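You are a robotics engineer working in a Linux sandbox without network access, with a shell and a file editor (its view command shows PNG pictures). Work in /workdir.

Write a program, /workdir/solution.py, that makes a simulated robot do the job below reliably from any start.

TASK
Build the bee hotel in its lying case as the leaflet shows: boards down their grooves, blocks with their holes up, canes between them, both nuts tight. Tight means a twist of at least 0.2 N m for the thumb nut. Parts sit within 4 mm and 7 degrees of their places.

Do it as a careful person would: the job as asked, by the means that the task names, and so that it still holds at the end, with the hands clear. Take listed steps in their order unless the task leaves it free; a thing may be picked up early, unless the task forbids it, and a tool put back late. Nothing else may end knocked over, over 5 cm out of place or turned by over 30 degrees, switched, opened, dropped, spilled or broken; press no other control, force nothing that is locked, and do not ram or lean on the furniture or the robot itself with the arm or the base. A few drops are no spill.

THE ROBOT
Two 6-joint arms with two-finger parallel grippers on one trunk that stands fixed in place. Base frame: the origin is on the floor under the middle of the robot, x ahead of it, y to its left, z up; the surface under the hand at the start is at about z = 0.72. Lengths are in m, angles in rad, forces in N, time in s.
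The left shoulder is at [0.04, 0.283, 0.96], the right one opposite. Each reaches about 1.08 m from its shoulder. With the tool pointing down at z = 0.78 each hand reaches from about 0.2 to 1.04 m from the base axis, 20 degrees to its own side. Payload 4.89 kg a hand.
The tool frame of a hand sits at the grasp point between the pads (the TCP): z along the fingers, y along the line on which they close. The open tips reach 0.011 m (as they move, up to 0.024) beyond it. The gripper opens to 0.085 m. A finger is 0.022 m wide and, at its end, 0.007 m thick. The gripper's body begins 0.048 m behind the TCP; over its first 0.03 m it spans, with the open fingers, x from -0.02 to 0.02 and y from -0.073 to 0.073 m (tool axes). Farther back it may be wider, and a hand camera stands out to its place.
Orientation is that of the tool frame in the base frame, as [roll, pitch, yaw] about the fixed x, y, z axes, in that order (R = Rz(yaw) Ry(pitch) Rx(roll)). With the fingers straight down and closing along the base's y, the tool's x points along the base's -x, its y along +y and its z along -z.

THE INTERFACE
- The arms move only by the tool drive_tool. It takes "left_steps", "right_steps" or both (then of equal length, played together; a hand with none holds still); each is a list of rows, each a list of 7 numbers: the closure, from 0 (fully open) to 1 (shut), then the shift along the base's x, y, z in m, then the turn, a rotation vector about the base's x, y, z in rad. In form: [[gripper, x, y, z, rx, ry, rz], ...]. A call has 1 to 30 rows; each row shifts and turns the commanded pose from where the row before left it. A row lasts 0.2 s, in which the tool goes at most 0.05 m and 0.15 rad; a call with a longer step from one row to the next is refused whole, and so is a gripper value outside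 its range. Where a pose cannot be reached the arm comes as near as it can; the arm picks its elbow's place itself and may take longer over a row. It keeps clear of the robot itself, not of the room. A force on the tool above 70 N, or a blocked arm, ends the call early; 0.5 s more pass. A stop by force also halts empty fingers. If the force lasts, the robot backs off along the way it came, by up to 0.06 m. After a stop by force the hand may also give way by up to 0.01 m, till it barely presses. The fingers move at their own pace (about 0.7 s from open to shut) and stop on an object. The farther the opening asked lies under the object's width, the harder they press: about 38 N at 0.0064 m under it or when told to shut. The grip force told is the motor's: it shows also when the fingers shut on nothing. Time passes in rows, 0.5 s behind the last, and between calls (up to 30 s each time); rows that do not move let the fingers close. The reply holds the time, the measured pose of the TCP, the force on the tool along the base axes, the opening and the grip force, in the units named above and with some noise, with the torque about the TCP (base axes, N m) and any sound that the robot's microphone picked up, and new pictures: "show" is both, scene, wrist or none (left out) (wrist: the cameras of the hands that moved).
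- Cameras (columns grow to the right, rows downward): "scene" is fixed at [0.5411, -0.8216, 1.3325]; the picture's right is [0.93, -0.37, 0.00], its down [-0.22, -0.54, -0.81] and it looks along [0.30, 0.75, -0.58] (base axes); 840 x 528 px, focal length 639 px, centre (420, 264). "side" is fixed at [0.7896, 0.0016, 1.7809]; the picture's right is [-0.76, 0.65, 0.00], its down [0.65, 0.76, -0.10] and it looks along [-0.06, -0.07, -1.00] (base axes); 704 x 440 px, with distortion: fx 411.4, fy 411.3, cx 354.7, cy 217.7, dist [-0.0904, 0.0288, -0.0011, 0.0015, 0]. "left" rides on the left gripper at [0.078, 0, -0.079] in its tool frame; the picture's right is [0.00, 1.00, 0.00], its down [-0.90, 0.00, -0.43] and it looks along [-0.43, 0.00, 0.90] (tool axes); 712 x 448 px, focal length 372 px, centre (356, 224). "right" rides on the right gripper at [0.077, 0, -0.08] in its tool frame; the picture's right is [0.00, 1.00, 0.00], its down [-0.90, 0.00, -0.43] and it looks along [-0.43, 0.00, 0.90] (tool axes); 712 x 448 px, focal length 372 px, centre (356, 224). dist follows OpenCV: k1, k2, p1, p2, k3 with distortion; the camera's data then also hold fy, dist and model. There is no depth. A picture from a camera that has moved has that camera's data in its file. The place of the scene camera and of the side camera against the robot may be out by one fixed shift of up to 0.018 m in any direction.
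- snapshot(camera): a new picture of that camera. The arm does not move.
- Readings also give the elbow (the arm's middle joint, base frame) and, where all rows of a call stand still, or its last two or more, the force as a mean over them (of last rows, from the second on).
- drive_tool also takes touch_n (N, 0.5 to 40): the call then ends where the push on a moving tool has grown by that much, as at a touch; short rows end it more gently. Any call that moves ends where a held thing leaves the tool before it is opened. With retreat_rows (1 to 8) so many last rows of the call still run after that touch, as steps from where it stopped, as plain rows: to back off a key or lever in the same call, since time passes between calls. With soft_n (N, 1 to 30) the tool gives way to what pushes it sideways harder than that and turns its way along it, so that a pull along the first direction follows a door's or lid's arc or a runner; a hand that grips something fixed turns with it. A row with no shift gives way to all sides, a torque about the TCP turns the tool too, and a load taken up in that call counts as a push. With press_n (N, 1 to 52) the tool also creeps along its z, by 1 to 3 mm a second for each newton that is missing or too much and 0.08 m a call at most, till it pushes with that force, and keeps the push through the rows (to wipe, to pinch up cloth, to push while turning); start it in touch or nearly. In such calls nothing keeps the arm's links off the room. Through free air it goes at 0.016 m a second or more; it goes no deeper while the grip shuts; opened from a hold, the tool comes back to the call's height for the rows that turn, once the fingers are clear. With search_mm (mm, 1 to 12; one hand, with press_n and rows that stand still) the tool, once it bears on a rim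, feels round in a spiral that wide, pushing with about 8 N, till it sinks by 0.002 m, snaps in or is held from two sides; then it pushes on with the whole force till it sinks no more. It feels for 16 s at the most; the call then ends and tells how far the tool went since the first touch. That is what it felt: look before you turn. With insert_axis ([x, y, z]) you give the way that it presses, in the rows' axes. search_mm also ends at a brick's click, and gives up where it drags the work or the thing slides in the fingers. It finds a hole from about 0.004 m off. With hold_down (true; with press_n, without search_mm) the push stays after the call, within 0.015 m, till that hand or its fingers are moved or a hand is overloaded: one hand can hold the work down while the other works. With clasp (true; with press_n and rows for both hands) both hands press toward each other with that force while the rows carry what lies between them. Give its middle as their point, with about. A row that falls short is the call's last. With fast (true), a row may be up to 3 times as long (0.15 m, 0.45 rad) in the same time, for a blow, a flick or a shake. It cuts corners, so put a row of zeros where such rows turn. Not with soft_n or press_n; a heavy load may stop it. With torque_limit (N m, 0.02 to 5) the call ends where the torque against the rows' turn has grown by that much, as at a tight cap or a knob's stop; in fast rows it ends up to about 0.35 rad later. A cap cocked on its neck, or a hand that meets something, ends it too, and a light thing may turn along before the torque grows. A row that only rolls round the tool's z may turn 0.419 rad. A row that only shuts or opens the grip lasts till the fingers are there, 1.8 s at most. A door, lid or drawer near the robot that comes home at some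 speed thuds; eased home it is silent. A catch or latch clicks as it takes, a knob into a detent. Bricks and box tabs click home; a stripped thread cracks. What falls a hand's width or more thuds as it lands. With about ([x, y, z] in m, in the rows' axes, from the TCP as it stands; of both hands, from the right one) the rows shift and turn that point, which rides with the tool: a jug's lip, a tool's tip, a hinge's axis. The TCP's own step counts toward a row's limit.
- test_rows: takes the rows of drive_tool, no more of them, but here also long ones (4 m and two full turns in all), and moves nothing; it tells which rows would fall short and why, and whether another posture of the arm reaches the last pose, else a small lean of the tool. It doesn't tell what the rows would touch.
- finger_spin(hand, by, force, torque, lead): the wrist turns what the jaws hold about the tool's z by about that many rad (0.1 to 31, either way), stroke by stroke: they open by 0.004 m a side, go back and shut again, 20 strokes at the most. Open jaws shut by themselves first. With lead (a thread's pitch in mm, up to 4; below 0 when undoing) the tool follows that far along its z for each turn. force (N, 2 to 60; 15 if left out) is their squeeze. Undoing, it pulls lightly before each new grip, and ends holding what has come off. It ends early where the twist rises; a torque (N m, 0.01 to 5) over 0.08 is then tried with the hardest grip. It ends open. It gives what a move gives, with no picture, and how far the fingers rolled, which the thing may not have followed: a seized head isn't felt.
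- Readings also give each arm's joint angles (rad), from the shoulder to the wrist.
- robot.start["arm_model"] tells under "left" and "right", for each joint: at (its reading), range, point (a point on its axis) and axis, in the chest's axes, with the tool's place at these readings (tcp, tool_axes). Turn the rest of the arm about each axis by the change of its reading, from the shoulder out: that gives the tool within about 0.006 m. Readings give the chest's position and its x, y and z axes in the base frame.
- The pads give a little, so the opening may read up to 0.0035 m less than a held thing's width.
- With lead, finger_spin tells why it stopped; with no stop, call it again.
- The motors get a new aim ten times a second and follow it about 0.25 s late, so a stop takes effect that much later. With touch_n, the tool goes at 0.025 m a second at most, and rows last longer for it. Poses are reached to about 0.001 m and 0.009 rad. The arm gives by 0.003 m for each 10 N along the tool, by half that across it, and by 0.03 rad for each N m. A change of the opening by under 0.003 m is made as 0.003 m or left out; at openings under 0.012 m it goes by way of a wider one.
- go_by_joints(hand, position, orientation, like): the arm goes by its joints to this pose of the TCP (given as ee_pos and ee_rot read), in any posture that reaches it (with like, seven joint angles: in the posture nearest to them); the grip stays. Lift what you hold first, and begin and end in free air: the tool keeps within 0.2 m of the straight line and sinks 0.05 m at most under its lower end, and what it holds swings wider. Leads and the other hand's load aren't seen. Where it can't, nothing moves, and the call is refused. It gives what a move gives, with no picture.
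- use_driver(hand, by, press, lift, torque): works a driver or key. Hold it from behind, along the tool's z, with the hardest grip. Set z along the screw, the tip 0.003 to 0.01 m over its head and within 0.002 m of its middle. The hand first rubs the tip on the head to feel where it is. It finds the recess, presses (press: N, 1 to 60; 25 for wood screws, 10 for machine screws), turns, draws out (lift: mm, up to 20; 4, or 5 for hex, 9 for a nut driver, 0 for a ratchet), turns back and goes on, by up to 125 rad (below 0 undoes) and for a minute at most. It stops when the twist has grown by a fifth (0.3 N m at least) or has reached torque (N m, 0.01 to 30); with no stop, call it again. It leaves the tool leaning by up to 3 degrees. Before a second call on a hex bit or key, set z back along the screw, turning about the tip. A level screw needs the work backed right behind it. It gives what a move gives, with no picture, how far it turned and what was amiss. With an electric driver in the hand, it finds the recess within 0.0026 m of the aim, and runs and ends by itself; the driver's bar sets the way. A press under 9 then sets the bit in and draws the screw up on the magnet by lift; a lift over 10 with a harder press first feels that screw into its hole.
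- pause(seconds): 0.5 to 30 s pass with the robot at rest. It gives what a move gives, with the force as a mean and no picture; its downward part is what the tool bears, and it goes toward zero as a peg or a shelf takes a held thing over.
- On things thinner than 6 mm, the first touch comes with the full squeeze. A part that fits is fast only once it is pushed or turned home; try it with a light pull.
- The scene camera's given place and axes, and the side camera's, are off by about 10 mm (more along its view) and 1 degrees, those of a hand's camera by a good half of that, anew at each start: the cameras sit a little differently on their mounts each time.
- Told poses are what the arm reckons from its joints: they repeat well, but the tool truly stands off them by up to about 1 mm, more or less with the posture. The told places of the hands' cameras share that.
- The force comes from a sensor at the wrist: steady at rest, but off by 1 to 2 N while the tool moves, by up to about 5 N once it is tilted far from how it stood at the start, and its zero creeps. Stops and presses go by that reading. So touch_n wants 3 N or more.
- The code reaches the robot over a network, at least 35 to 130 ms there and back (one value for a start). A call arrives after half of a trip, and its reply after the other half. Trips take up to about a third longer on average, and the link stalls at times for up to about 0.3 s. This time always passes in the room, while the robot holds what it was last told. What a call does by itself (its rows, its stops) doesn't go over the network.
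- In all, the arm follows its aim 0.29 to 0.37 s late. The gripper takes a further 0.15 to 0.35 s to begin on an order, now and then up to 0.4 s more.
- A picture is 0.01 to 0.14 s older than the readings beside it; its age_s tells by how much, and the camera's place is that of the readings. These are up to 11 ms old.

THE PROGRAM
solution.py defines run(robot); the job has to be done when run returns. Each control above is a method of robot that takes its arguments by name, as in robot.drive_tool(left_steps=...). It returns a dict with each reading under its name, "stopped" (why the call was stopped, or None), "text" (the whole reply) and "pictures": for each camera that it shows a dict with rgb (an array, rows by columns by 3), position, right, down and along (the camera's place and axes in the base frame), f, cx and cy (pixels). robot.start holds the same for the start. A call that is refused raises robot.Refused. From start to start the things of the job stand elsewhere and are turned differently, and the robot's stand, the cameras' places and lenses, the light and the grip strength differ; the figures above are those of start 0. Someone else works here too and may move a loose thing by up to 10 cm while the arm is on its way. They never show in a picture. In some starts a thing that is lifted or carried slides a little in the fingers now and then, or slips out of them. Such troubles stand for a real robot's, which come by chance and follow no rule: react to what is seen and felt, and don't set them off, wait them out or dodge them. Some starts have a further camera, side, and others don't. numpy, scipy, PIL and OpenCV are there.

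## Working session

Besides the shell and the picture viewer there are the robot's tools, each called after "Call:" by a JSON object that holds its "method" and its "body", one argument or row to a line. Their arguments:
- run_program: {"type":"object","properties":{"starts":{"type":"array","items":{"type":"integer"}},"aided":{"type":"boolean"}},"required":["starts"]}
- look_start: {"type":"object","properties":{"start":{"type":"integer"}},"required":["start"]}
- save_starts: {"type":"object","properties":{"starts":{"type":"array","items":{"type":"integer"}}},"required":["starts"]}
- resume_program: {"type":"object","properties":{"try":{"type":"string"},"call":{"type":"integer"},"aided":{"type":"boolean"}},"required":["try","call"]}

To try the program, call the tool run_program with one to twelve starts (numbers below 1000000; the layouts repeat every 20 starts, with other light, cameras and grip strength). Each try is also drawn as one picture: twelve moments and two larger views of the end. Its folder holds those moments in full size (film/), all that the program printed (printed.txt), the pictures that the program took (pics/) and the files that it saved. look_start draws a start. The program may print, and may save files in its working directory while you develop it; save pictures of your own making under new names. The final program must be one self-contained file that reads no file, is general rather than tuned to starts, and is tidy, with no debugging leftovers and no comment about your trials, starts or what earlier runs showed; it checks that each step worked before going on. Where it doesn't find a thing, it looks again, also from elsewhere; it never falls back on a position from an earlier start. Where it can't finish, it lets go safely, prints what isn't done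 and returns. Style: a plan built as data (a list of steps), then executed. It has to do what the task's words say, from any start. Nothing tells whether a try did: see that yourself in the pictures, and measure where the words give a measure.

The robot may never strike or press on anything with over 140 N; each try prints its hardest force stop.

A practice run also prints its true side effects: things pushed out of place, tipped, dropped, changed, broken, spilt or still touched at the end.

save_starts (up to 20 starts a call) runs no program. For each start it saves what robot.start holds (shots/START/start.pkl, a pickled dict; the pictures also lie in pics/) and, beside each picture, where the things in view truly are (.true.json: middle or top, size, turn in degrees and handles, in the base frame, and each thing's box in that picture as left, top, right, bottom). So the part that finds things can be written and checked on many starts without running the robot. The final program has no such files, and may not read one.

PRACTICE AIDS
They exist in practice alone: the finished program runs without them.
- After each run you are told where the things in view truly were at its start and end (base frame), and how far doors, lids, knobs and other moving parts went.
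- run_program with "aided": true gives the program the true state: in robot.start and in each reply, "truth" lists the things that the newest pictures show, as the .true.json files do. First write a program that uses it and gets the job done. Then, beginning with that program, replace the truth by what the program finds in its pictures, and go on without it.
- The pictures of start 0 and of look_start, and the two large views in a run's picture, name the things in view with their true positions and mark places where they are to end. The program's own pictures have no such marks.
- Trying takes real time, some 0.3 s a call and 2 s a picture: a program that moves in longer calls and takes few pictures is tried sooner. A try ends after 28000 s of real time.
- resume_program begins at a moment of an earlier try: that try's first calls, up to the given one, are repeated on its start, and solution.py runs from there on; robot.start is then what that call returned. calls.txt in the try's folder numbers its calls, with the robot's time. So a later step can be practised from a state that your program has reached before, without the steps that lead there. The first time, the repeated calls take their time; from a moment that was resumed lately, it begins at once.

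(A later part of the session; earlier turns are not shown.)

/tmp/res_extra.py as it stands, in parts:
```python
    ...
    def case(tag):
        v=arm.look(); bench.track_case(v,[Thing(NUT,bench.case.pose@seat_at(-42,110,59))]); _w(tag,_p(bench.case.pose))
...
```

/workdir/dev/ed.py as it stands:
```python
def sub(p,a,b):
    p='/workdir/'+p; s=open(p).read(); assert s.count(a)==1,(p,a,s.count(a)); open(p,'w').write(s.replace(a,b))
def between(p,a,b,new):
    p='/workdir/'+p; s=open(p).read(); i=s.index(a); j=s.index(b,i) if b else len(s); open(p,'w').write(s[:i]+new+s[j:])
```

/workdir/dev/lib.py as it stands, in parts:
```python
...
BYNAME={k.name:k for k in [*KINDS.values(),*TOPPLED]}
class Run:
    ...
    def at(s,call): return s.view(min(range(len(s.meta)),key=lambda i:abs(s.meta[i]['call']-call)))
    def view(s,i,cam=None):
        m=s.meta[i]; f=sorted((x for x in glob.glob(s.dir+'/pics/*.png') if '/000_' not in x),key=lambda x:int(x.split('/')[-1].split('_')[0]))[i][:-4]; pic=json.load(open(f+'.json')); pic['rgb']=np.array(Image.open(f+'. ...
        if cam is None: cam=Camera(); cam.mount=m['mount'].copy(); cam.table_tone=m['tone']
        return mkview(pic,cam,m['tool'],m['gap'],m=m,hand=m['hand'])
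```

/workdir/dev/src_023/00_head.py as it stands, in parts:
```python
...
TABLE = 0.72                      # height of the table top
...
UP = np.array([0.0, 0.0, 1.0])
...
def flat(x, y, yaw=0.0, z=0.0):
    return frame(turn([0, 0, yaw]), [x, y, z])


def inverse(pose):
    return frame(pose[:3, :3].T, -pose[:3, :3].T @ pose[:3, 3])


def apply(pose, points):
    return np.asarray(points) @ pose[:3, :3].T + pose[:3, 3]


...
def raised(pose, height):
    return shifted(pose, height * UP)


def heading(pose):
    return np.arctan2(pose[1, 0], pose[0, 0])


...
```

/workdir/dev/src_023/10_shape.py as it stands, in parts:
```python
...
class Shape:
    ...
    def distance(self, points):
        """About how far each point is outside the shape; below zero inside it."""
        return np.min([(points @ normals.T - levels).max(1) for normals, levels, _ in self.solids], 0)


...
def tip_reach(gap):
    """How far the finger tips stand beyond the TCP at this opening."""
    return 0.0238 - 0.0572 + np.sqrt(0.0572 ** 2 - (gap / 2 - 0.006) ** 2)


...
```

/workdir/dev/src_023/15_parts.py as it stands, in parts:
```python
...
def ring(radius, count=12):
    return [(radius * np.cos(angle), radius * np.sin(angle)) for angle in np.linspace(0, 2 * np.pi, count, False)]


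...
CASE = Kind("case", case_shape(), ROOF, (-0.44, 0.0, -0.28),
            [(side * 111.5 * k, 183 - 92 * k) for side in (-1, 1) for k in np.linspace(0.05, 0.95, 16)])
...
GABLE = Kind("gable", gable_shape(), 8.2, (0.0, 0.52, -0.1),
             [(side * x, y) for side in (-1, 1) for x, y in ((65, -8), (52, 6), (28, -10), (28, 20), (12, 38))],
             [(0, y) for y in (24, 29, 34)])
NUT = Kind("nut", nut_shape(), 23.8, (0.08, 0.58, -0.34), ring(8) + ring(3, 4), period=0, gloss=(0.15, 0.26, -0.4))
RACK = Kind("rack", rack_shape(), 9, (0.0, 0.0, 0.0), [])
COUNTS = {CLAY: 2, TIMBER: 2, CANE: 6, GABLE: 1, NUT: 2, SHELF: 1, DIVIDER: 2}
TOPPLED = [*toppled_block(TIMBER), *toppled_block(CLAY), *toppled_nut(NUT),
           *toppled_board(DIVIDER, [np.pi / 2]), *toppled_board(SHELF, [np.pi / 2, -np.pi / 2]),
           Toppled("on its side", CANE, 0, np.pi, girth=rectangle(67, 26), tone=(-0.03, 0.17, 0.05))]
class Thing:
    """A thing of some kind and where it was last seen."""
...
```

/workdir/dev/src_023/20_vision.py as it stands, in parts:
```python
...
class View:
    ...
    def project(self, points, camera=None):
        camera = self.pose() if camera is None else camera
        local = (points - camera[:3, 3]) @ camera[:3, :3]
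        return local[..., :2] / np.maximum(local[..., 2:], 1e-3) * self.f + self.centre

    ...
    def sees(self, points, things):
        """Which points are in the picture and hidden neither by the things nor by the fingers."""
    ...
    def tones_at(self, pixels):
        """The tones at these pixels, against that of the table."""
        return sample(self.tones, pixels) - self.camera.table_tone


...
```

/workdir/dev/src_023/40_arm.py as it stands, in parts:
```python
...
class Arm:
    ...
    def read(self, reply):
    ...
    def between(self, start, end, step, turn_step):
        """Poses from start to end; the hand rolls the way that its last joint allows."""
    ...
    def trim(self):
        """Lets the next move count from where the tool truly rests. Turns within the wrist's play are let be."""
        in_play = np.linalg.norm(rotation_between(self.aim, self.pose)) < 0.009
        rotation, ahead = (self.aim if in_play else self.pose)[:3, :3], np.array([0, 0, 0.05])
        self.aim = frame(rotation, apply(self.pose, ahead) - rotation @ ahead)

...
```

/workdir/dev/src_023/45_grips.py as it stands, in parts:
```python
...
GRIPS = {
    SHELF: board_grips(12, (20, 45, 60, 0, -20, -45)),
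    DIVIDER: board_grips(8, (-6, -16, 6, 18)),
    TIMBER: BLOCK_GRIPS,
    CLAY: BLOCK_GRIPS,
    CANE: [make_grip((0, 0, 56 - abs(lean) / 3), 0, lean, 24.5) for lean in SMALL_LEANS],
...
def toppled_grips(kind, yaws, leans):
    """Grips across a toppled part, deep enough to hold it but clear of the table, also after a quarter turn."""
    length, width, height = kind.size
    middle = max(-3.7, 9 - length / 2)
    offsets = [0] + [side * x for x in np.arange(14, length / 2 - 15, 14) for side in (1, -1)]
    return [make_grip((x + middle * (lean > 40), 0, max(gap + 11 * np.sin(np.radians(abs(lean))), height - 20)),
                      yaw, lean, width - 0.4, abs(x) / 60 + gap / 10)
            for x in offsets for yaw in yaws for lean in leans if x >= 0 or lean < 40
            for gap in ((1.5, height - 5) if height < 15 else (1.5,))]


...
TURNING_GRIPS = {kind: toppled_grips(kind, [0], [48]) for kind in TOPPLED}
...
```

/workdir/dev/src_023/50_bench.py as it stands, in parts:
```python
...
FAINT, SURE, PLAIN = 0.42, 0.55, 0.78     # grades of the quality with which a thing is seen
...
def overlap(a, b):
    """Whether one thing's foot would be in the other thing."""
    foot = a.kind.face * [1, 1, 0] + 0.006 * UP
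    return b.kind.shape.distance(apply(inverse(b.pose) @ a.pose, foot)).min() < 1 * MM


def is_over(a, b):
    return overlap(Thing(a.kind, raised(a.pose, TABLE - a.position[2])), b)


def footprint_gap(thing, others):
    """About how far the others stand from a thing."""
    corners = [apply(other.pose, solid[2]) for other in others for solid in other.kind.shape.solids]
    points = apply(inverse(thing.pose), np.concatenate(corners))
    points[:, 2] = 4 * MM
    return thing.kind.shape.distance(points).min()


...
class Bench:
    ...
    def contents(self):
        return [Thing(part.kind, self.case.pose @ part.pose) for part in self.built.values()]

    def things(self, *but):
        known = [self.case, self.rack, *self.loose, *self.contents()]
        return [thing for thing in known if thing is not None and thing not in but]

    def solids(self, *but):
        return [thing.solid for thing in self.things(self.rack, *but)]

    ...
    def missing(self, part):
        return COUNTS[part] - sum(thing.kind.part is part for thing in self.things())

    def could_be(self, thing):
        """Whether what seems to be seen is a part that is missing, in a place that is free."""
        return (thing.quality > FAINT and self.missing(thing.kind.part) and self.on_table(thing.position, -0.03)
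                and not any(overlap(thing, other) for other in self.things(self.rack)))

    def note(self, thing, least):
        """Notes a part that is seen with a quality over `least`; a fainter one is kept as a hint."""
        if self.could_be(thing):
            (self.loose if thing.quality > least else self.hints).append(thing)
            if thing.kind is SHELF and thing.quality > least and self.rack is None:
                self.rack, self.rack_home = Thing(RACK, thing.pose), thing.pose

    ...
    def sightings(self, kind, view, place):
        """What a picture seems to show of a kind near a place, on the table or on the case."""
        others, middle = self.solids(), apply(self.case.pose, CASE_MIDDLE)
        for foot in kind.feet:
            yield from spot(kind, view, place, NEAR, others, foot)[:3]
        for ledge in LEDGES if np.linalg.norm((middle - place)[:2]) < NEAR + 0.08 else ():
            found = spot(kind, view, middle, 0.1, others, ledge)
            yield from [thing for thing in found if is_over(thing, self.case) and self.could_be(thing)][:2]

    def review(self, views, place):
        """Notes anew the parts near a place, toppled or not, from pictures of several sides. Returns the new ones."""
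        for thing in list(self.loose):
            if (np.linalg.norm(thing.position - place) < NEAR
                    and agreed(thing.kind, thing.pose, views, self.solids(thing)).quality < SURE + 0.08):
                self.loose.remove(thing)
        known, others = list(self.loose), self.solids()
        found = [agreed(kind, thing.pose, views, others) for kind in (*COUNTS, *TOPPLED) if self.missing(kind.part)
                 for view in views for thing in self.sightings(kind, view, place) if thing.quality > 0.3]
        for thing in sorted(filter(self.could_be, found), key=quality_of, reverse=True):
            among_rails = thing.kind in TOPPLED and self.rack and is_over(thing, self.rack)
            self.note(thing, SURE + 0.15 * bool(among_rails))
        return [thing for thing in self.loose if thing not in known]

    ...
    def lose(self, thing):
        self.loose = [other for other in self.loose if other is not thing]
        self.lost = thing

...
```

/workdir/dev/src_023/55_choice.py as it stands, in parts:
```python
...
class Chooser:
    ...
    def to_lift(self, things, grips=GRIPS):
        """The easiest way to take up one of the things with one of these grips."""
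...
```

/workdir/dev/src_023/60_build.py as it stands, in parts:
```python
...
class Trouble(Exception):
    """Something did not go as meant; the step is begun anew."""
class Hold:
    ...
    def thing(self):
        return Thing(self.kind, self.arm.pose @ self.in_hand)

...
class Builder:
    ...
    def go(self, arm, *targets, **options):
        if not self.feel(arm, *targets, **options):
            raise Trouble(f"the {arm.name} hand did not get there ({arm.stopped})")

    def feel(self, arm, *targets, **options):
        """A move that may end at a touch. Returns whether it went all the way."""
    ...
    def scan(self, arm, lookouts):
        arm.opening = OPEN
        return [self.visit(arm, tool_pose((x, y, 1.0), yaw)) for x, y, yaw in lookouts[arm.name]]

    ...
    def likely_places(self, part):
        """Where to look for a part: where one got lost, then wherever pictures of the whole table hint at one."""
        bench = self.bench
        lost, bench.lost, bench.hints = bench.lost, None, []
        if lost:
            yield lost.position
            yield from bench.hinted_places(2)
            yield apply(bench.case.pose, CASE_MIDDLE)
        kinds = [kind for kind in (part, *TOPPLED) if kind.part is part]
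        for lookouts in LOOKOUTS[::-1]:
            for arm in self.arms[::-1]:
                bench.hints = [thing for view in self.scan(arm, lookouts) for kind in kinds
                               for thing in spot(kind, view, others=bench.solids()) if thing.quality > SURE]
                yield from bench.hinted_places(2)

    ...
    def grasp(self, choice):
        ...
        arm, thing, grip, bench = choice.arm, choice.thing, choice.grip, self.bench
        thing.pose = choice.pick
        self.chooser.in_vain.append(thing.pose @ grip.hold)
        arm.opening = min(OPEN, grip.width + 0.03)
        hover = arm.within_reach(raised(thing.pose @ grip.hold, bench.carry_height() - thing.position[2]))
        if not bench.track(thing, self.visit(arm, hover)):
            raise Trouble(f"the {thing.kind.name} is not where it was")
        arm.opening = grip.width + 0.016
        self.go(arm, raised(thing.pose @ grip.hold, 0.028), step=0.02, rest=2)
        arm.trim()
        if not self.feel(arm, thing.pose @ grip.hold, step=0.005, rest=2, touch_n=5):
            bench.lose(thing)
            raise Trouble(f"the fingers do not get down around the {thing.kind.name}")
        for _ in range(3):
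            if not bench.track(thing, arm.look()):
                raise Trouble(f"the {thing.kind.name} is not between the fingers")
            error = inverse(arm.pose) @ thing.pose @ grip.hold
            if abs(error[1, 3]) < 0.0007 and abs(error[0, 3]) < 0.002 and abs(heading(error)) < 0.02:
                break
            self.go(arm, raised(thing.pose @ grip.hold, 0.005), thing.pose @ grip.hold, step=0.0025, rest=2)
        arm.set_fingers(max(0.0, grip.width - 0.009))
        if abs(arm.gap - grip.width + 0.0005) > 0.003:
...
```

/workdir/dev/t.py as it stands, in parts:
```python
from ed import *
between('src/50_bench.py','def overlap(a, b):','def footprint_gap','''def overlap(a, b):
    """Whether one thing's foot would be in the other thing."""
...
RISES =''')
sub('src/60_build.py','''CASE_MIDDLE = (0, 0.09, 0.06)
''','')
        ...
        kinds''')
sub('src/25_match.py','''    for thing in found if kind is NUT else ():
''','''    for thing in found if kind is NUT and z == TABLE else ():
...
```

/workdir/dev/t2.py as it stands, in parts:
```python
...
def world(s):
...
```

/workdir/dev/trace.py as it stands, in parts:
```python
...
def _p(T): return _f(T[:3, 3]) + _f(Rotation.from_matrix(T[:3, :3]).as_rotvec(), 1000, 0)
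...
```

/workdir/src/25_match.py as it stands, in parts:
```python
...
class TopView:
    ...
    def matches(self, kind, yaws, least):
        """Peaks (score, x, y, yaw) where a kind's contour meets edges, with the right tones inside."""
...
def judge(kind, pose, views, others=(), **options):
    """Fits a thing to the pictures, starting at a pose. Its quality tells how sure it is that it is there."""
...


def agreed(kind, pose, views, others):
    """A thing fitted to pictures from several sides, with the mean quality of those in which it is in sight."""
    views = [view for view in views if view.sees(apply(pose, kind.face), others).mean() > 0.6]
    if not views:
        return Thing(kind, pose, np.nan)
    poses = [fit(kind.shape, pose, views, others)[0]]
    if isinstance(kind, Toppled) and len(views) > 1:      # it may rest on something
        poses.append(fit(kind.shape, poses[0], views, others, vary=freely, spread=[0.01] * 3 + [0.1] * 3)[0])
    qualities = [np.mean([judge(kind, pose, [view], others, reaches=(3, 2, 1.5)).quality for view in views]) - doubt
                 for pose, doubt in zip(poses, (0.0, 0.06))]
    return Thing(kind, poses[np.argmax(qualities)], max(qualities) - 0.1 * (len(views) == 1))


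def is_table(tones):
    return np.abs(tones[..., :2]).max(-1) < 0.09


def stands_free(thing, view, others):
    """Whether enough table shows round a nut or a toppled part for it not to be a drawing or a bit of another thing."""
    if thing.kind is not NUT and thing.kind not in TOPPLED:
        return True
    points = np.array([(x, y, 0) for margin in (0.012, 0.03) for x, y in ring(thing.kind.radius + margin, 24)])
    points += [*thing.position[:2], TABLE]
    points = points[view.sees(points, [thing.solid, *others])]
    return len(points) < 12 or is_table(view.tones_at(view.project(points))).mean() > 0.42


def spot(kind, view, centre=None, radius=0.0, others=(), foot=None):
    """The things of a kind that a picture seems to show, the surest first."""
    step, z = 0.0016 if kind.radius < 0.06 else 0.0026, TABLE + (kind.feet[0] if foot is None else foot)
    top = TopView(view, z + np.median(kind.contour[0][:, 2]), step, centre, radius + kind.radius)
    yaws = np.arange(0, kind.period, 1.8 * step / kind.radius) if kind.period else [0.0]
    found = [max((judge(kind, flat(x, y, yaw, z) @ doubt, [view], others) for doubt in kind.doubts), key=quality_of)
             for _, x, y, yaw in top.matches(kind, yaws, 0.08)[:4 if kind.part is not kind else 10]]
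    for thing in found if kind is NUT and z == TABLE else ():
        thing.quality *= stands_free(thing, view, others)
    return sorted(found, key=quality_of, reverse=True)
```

```bash
cd /workdir/dev && python - <<'E'
from ed import *
P='src/25_match.py'
s=open('/workdir/'+P).read()
i=s.index('def is_table'); j=s.index('def spot')
s=s[:i]+s[j:]
new='''def is_table(tones):
    return np.abs(tones[..., :2]).max(-1) < 0.09


def stands_free(kind, pose, view, others):
    """Whether enough table shows round a nut or a toppled part for it not to be a drawing or a bit of another thing."""
    if kind is not NUT and kind not in TOPPLED:
        return True
    points = np.array([(x, y, 0) for margin in (0.012, 0.03) for x, y in ring(kind.radius + margin, 24)])
    points += [*pose[:2, 3], TABLE]
    points = points[view.sees(points, [(kind.shape, pose), *others])]
    return len(points) < 12 or is_table(view.tones_at(view.project(points))).mean() > 0.42


'''
s=s.replace('def agreed(',new+'def agreed(')
open('/workdir/'+P,'w').write(s)
sub(P,'''    qualities = [np.mean([judge(kind, pose, [view], others, reaches=(3, 2, 1.5)).quality for view in views]) - doubt
''','''    qualities = [np.mean([judge(kind, pose, [view], others, reaches=(3, 2, 1.5)).quality
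                          * stands_free(kind, pose, view, others) for view in views]) - doubt
''')
between(P,'    found = [max((judge(kind, flat(x, y, yaw, z) @ doubt','    return sorted(found','''    poses = [flat(x, y, yaw, z) for _, x, y, yaw in top.matches(kind, yaws, 0.08)[:30]]
    poses = [pose for pose in poses if stands_free(kind, pose, view, others)][:4 if kind in TOPPLED else 10]
    found = [max((judge(kind, pose @ doubt, [view], others) for doubt in kind.doubts), key=quality_of)
             for pose in poses]
''')
# guarded approach
sub('src/60_build.py','''        self.go(arm, raised(thing.pose @ grip.hold, 0.028), step=0.02, rest=2)
        arm.trim()
        if not self.feel(arm, thing.pose @ grip.hold, step=0.005, rest=2, touch_n=5):
            bench.lose(thing)
            raise Trouble(f"the fingers do not get down around the {thing.kind.name}")
''','''        self.go(arm, rest=3)
        for height, force in (0.028, 10), (0.0, 5):
            if not self.feel(arm, raised(thing.pose @ grip.hold, height), step=0.005, rest=2, touch_n=force):
                bench.lose(thing)
                raise Trouble(f"the fingers do not get down around the {thing.kind.name}")
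            arm.trim()
''')
E
grep -n "def look" -A6 ../src/40_arm.py
```

```text
110:    def look(self):
111-        view = View(self.robot.snapshot(camera=self.name)["pictures"][self.name], self.camera, self.gap)
112-        self.pose = view.tool
113-        self.trim()
114-        return view
115-
116-    def viewpoint(self, point, yaw, height, offset=(0.02, 0.0)):
```

```bash
cd /workdir/dev && python - <<'E'
from ed import *
sub('src/60_build.py','''        self.go(arm, rest=3)
        for height, force''','''        for height, force''')
sub('src/45_grips.py','''            for gap in ((1.5, height - 5) if height < 15 else (1.5,))]''','''            for gap in ((1.5, max(height / 2 - 3, min(height - 5, 7))) if height < 30 else (1.5,))]''')
E
cat > t28.py <<'E'
# nuts lying on the gable: can they be lifted?
from t2 import *
import collections
def load(run,call):
    R=Run(run); m=R.at(call).m; s=int(run.split('start')[1]); B=world(s%20); b=B.bench
    b.case=Thing(CASE,m['case']); b.sides=m['sides']; b.loose=[]; b.built={k:Thing(BYNAME[t[0]],t[1]) for k,t in m['built'].items()}
    return R,B
for run,call in ('023_start2',436),('023_start5',493):
    R,B=load(run,call); i=[k for k,m in enumerate(R.meta) if m['call']==call][0]; V=[R.view(k) for k in (i-2,i-1,i)]
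    new=B.bench.review(V,V[0].tool[:3,3]*[1,1,0]+[0,0,.72])
    for x in new:
        print(run,x.kind.name,_p(inverse(B.bench.case.pose)@x.pose) if 0 else (inverse(B.bench.case.pose)@x.pose)[:3,3],heading(inverse(B.bench.case.pose)@x.pose),x.quality)
        for G in TURNING_GRIPS,GRIPS:
            c=B.chooser.to_lift([x],G); print('   ',c.arm and (c.arm.name,round(c.cost,2),round(np.degrees(c.grip.lean)),(apply(c.grip.hold,[0,0,tip_reach(c.grip.width)])*1e3).round(1)))
rng=np.random.default_rng(0); res=collections.defaultdict(list); b=B.bench; b.loose=[]
for n in range(30):
  for k in [k for k in TOPPLED if k.part is NUT]+[NUT]:
    while 1:
        T=flat(rng.uniform(-.08,.08),rng.uniform(.09,.17),rng.uniform(0,6.28),.0583); t=Thing(k,b.case.pose@T)
        P=apply(t.pose,k.corners+[0,0,.0005]); 
        if min(o.kind.shape.distance(apply(inverse(o.pose),P)).min() for o in b.things())>0 and GABLE.shape.distance(apply(inverse(b.built['gable'].pose),[T[:3,3]-.004*UP]))[0]<0: break
    res[k.name].append(B.chooser.to_lift([t]).arm is not None)
for k,v in res.items(): print(k,np.mean(v).round(2))
E
python t28.py
```

```text
023_start2 nut on its rim [0.045 0.101 0.058] -2.3647025640376342 0.8336247921178832
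    None
    ('right', np.float64(2.71), 16, array([ 0.,  0., 13.]))
023_start5 nut on its rim [-0.025  0.092  0.058] 2.4237303811445443 0.7336072050800156
    None
    None
nut on its rim 0.6
nut on its side 0.77
nut upside down 0.93
nut 0.93
```

```bash
cd /workdir/dev && cat ../runs/023_start12/printed.txt; grep -a -n "DROP" ../runs/023_start12/log.txt; ./lg 023 12 280 420 230 | grep -v "^\[[0-9]* [0-9.]*\] [rl] n" | grep -v "see_case\|track"
```

```text
third cane: dropped
third cane: no cane is to be seen
fifth cane: the fifth cane does not go in
fifth cane: the fifth cane does not go in
fifth cane: the fifth cane does not go in
fifth cane: the fifth cane does not go in
fifth cane: the fifth cane does not go in
fifth cane: the fifth cane does not go in
fifth cane: the fifth cane does not go in
Not done: fifth cane, sixth cane, gable, left nut, right nut
troubles [265, 383, 467, 515, 565, 612, 661, 711, 760] built 11
333:[ 265  469.1] DROP third cane (613 -141 812)
[280 515.8] review 3 views at (638 -120): hints cane(637 -119)0.46
[280 515.8] TRUTH [('o cane', 646, -132, 762, 151), ('mb nut', 657, 354, 732, 0)]
[287 544.4] review 3 views at (637 -119): hints cane(637 -119)0.47 cane(638 -120)0.45
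[287 544.4] TRUTH [('o cane', 646, -132, 762, 151), ('mb nut', 657, 354, 732, 0)]
[294 573.7] review 3 views at (689 -130): hints cane(637 -119)0.47 cane(638 -120)0.45 cane(639 -121)0.43
[294 573.7] TRUTH [('o cane', 646, -132, 762, 151), ('mb nut', 657, 354, 732, 0)]
[312 626.6] review 3 views at (688 62): hints cane on its side(804 144)0.56 cane on its side(795 87)0.54 cane on its side(795 87)0.53 cane on its side(801 127)0.53 cane on its side(801 127)0.53 ca
[312 626.6] TRUTH [('o cane', 646, -132, 762, 151), ('mb nut', 657, 354, 732, 0)]
[319 655.9] review 3 views at (804 144): hints cane on its side(795 87)0.54 cane on its side(795 87)0.53 cane on its side(802 90)0.48 cane on its side(816 198)0.46
[319 655.9] TRUTH [('o cane', 646, -132, 762, 151), ('mb nut', 657, 354, 732, 0)]
[334 698.0] review 3 views at (823 238): hints cane on its side(806 85)0.61 cane on its side(820 197)0.61 cane on its side(796 87)0.59
[334 698.0] TRUTH [('o cane', 646, -132, 762, 151), ('mb nut', 657, 354, 732, 0)]
[341 721.9] review 3 views at (806 85): hints cane on its side(820 197)0.61 cane on its side(819 194)0.56 cane on its side(819 217)0.48 cane on its side(805 86)0.45 cane on its side(805 86)0.44 ca
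[341 721.9] TRUTH [('o cane', 646, -132, 762, 151), ('mb nut', 657, 354, 732, 0)]
[358 771.6] review 3 views at (812 167): hints cane on its side(808 116)0.63 cane on its side(810 134)0.58 cane on its side(822 214)0.50 cane on its side(801 84)0.45
[358 771.6] TRUTH [('o cane', 646, -132, 762, 151), ('mb nut', 657, 354, 732, 0)]
[365 794.1] review 3 views at (808 116): hints cane on its side(822 214)0.50 cane on its side(801 84)0.45 cane on its side(820 198)0.59 cane on its side(806 88)0.45 cane on its side(809 130)0.44
[365 794.1] TRUTH [('o cane', 646, -132, 762, 151), ('mb nut', 657, 354, 732, 0)]
[376 824.8] review 3 views at (821 229): hints cane on its side(815 193)0.67 cane on its side(812 173)0.66 cane on its side(801 130)0.59 cane on its side(825 231)0.47
[376 824.8] TRUTH [('o cane', 646, -132, 762, 151), ('mb nut', 657, 354, 732, 0)]
[383 847.2] review 3 views at (815 193): hints cane on its side(801 130)0.59 cane on its side(825 231)0.47 cane on its side(802 92)0.50 cane on its side(810 137)0.49 cane on its side(820 203)0.46
[383 847.2] TRUTH [('o cane', 646, -132, 762, 151), ('mb nut', 657, 354, 732, 0)]
[383 847.2] TROUBLE search no cane is to be seen
[391 866.3] fetch ==== third cane: left lean 0
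[404 887.6] height_of third cane 0.3
[413 901.8] fetch ==== fourth cane: left lean 0
```

```bash
cd /workdir/dev && python - <<'E'
from ed import *
P='src/50_bench.py'
between(P,'        found = [agreed(kind, thing.pose, views, others) for kind in (*COUNTS','        return [thing for thing in self.loose if thing not in known]','''        found = [agreed(kind, thing.pose, views, others) for kind in (*COUNTS, *TOPPLED) if self.missing(kind.part)
                 for view in views for thing in self.sightings(kind, view, place) if thing.quality > 0.3]
        for thing in sorted(map(self.marked_down, filter(self.could_be, found)), key=quality_of, reverse=True):
            self.note(thing, SURE)
''')
sub(P,'''    def note(self, thing, least):''','''    def marked_down(self, thing):
        """A sighting counts for less if it is of a toppled part among the rack's rails, which look much the same."""
        among_rails = thing.kind in TOPPLED and self.rack and is_over(thing, self.rack)
        return Thing(thing.kind, thing.pose, thing.quality - 0.15 * bool(among_rails))

    def note(self, thing, least):''')
sub('src/60_build.py','''                bench.hints = [thing for view in self.scan(arm, lookouts) for kind in kinds
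                               for thing in spot(kind, view, others=bench.solids()) if thing.quality > SURE]
''','''                seen = [thing for view in self.scan(arm, lookouts) for kind in kinds
                        for thing in spot(kind, view, others=bench.solids())]
                bench.hints = [thing for thing in map(bench.marked_down, seen) if thing.quality > SURE]
''')
E
cat > t29.py <<'E'
# re-run all reviews of the given runs offline, with the present code
from t2 import *
import re
for run in sys.argv[1:]:
    R=Run(run); s=int(run.split('start')[1]); log=open(R.dir+'/log.txt').read()
    for c,n,x,y,old in re.findall(r'\[ *(\d+) +[\d.]+\] review (\d) views at \((-?\d+) (-?\d+)\): (.*?) ?hints',log):
        if n=='0': continue
        i=[k for k,m in enumerate(R.meta) if m['call']==int(c)][0]; V=[R.view(k) for k in range(i-int(n)+1,i+1)]; m=V[-1].m
        B=world(s%20); b=B.bench; b.case=Thing(CASE,m['case']); b.rack=None if m['rack'] is None else Thing(RACK,m['rack']); b.sides=m['sides']; b.loose=[Thing(BYNAME[t[0]],t[1]) for t in m['loose']]; b.built={k:Thing(BYNAME[t[0]],t[1]) for k,t in m['built'].items()}
        new=' '.join(f'{t.kind.name}({" ".join("%.0f"%v for v in t.position*1e3)}){t.quality:.2f}' for t in b.review(V,np.array([int(x)/1e3,int(y)/1e3,.72])))
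        print(run,c,'same' if new==old else f'OLD {old} NEW {new}', new if new==old else '',flush=True)
E
(python t29.py 023_start3 023_start6 023_start10 023_start29 023_start38 > /tmp/a.txt 2>&1 &  python t29.py 022_start236 022_start237 022_start238 022_start239 022_start240 022_start241 022_start242 022_start243 022_start244 022_start245 022_start246 022_start247 021_start6 021_start2 021_start5 > /tmp/b.txt 2>&1; wait); cat /tmp/a.txt /tmp/b.txt
```

```text
Still running in the background as job /tmp/bash_jobs.1000/614d05fcb724 (pid 9342).
```

```bash
cat /tmp/a.txt /tmp/b.txt | cut -c1-200
```

```text
023_start3 135 same timber block(673 -134 778)0.68
023_start3 393 same 
023_start3 400 same 
023_start3 407 same nut upside down(724 -222 720)0.86
023_start3 418 same 
023_start3 426 same 
023_start3 443 OLD nut upside down(724 -222 720)0.87 NEW nut upside down(724 -222 720)0.86 
023_start3 483 OLD nut(591 61 720)0.78 NEW nut(591 61 720)0.77 
023_start3 530 OLD nut on its side(935 -252 720)0.61 NEW  
023_start3 544 OLD nut on its rim(973 -220 720)0.61 NEW  
023_start3 558 OLD nut on its rim(1009 -253 720)0.64 NEW  
023_start3 569 OLD nut on its rim(1011 -220 720)0.63 NEW  
023_start3 589 OLD nut on its rim(1034 -194 720)0.65 NEW  
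023_start3 603 OLD nut on its side(1024 -197 720)0.64 NEW  
023_start6 367 same 
023_start6 375 same 
023_start6 382 same 
023_start6 400 OLD nut upside down(808 171 720)0.84 NEW nut upside down(808 171 720)0.85 
023_start6 417 OLD nut(870 -334 720)0.81 NEW nut(870 -334 720)0.82 
023_start6 434 same nut(871 -333 720)0.84
023_start6 520 same nut(591 31 720)0.83
023_start6 537 same 
023_start6 545 same nut(753 -56 793)0.78
023_start10 215 same clay block(875 -368 720)0.91
023_start10 297 same cane on its side(574 88 717)0.75
023_start10 406 same cane(529 31 720)0.80
023_start10 423 OLD  NEW cane on its side(502 37 720)0.64 
023_start10 431 same cane on its side(500 38 720)0.84
023_start10 470 same cane(530 31 720)0.78
023_start10 510 same gable(666 -338 720)0.91
023_start10 525 same gable(719 -377 720)0.91
023_start10 563 same nut upside down(727 -121 778)0.71
023_start10 595 same nut(601 132 720)0.80
023_start10 647 same nut(531 30 720)0.81
023_start10 664 same 
023_start10 671 same 
023_start10 678 same 
023_start10 697 same nut on its side(595 29 720)0.74
023_start10 717 OLD nut upside down(560 35 720)0.77 NEW nut upside down(560 35 720)0.76 
023_start10 754 same nut(532 31 720)0.82
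023_start29 119 same timber block(766 -352 720)0.66 timber block(800 -460 720)0.56
023_start29 156 same timber block(740 -418 720)0.60
023_start29 392 same nut on its rim(812 -156 778)0.60
023_start29 476 OLD nut(589 31 720)0.84 NEW nut(589 31 720)0.85 
023_start29 495 same nut upside down(673 -132 793)0.66
023_start29 535 OLD nut(590 30 720)0.83 NEW nut(590 31 720)0.83 
023_start38 387 same nut on its side(678 101 720)0.82
023_start38 460 same nut(522 92 720)0.84
023_start38 477 same 
023_start38 485 same nut on its side(624 -44 793)0.67
023_start38 509 OLD nut(528 91 720)0.85 NEW nut(528 91 720)0.86 
022_start238 183 same clay block(845 -308 720)0.84
022_start239 113 same divider(781 21 725)0.77
022_start239 398 same nut(733 -542 720)0.86
022_start239 414 same nut on its side(713 -288 720)0.83
022_start240 447 same nut upside down(613 -18 720)0.89
022_start240 488 OLD nut(590 -30 720)0.84 NEW nut(590 -30 720)0.83 
022_start241 206 same clay block(931 -309 720)0.91
022_start241 468 OLD nut(948 312 720)0.65 NEW nut(948 312 720)0.66 
022_start243 406 same nut on its side(757 383 720)0.77
022_start243 430 same nut(591 60 720)0.81
022_start244 187 same clay block(930 -242 720)0.86
022_start244 406 OLD nut on its rim(736 -430 720)0.66 NEW nut on its rim(736 -430 720)0.65 
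022_start244 476 same nut(589 0 720)0.82
022_start246 59 same shelf(889 230 725)0.89
022_start246 237 same cane on its side(659 270 720)0.84
021_start6 61 OLD shelf lying flat(904 218 727)0.76 NEW shelf lying flat(908 221 720)0.63 
021_start6 115 same shelf(495 121 720)0.90
021_start6 153 same divider(846 284 725)0.78
021_start6 193 OLD divider lying flat(871 110 734)0.71 NEW divider(755 62 793)0.58 
021_start6 227 OLD divider lying flat(497 111 720)0.77 NEW divider lying flat(500 110 723)0.75 
021_start6 279 same divider(498 61 720)0.84
021_start2 63 OLD divider(862 133 725)0.71 divider(876 252 725)0.62 shelf lying flat(962 205 730)0.56 NEW divider(862 133 725)0.71 shelf lying flat(963 204 730)0.62 divider(876 252 725)0.62 
021_start2 85 same divider(879 252 725)0.68 shelf lying flat(965 204 727)0.56
021_start2 94 OLD  NEW shelf lying flat(965 166 723)0.56 
021_start2 101 same 
021_start2 108 same 
021_start2 126 same shelf lying flat(936 -285 718)0.59
021_start5 59 OLD  NEW cane(786 165 720)0.76 
021_start5 66 OLD cane(785 164 720)0.75 NEW cane(785 164 720)0.64 
021_start5 73 same 
021_start5 92 OLD cane(785 164 720)0.76 NEW cane(785 164 720)0.77 
021_start5 107 OLD cane(785 165 720)0.76 NEW cane(785 164 720)0.77 
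021_start5 114 OLD cane(784 165 720)0.74 shelf lying flat(966 218 728)0.59 NEW cane(784 165 720)0.75 shelf lying flat(966 218 728)0.59 
021_start5 125 same 
021_start5 132 same 
021_start5 139 same 
021_start5 158 same 
021_start5 173 same cane(783 164 720)0.77 divider(853 139 720)0.64
021_start5 180 OLD shelf lying flat(914 221 720)0.75 cane(785 165 720)0.61 NEW cane(786 165 720)0.61 shelf lying flat(914 221 720)0.60 
```

```bash
cd /workdir/dev && python - <<'E'
from ed import *
P='src/50_bench.py'
sub(P,'''def footprint_gap''','''def rests_on(a, others):
    return any(overlap(Thing(a.kind, raised(a.pose, -0.01)), b) for b in others)


def footprint_gap''')
sub(P,'''            found = spot(kind, view, middle, 0.1, others, ledge)
            yield from [thing for thing in found if is_over(thing, self.case) and self.could_be(thing)][:2]
''','''            found = filter(self.could_be, spot(kind, view, middle, 0.1, others, ledge))
            yield from [thing for thing in found if rests_on(thing, [self.case, *self.contents()])][:2]
''')
s=open('/workdir/dev/t29.py').read()
s=s.replace("for run in sys.argv[1:]:","for run in sys.argv[1:]:\n    run,_,only=run.partition(':')").replace("if n=='0': continue","if n=='0' or only and c not in only.split(','): continue")
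open('/workdir/dev/t29.py','w').write(s)
E
(python t29.py 023_start3:135 023_start6:545 023_start10:563 023_start29:392,495 > /tmp/a.txt 2>&1 &  python t29.py 023_start38:485 023_start2 023_start5:493 021_start6:193  > /tmp/b.txt 2>&1; wait); cat /tmp/a.txt /tmp/b.txt; cd ..; dev/mk.sh dev/trace.py; awk 'length>120' src/*.py
```

```text
023_start3 135 same timber block(673 -134 778)0.68
023_start6 545 same nut(753 -56 793)0.78
023_start10 563 same nut upside down(727 -121 778)0.71
023_start29 392 same nut on its rim(812 -156 778)0.60
023_start29 495 same nut upside down(673 -132 793)0.66
023_start38 485 same nut on its side(624 -44 793)0.67
023_start2 260 same cane on its side(657 -81 720)0.80
023_start2 373 OLD cane(590 31 720)0.67 NEW cane(590 31 720)0.63 
023_start2 436 same nut on its rim(801 -175 778)0.83
023_start5 493 same nut on its rim(755 -41 778)0.73
021_start6 193 OLD divider lying flat(871 110 734)0.71 NEW divider lying flat(868 195 728)0.58 
```

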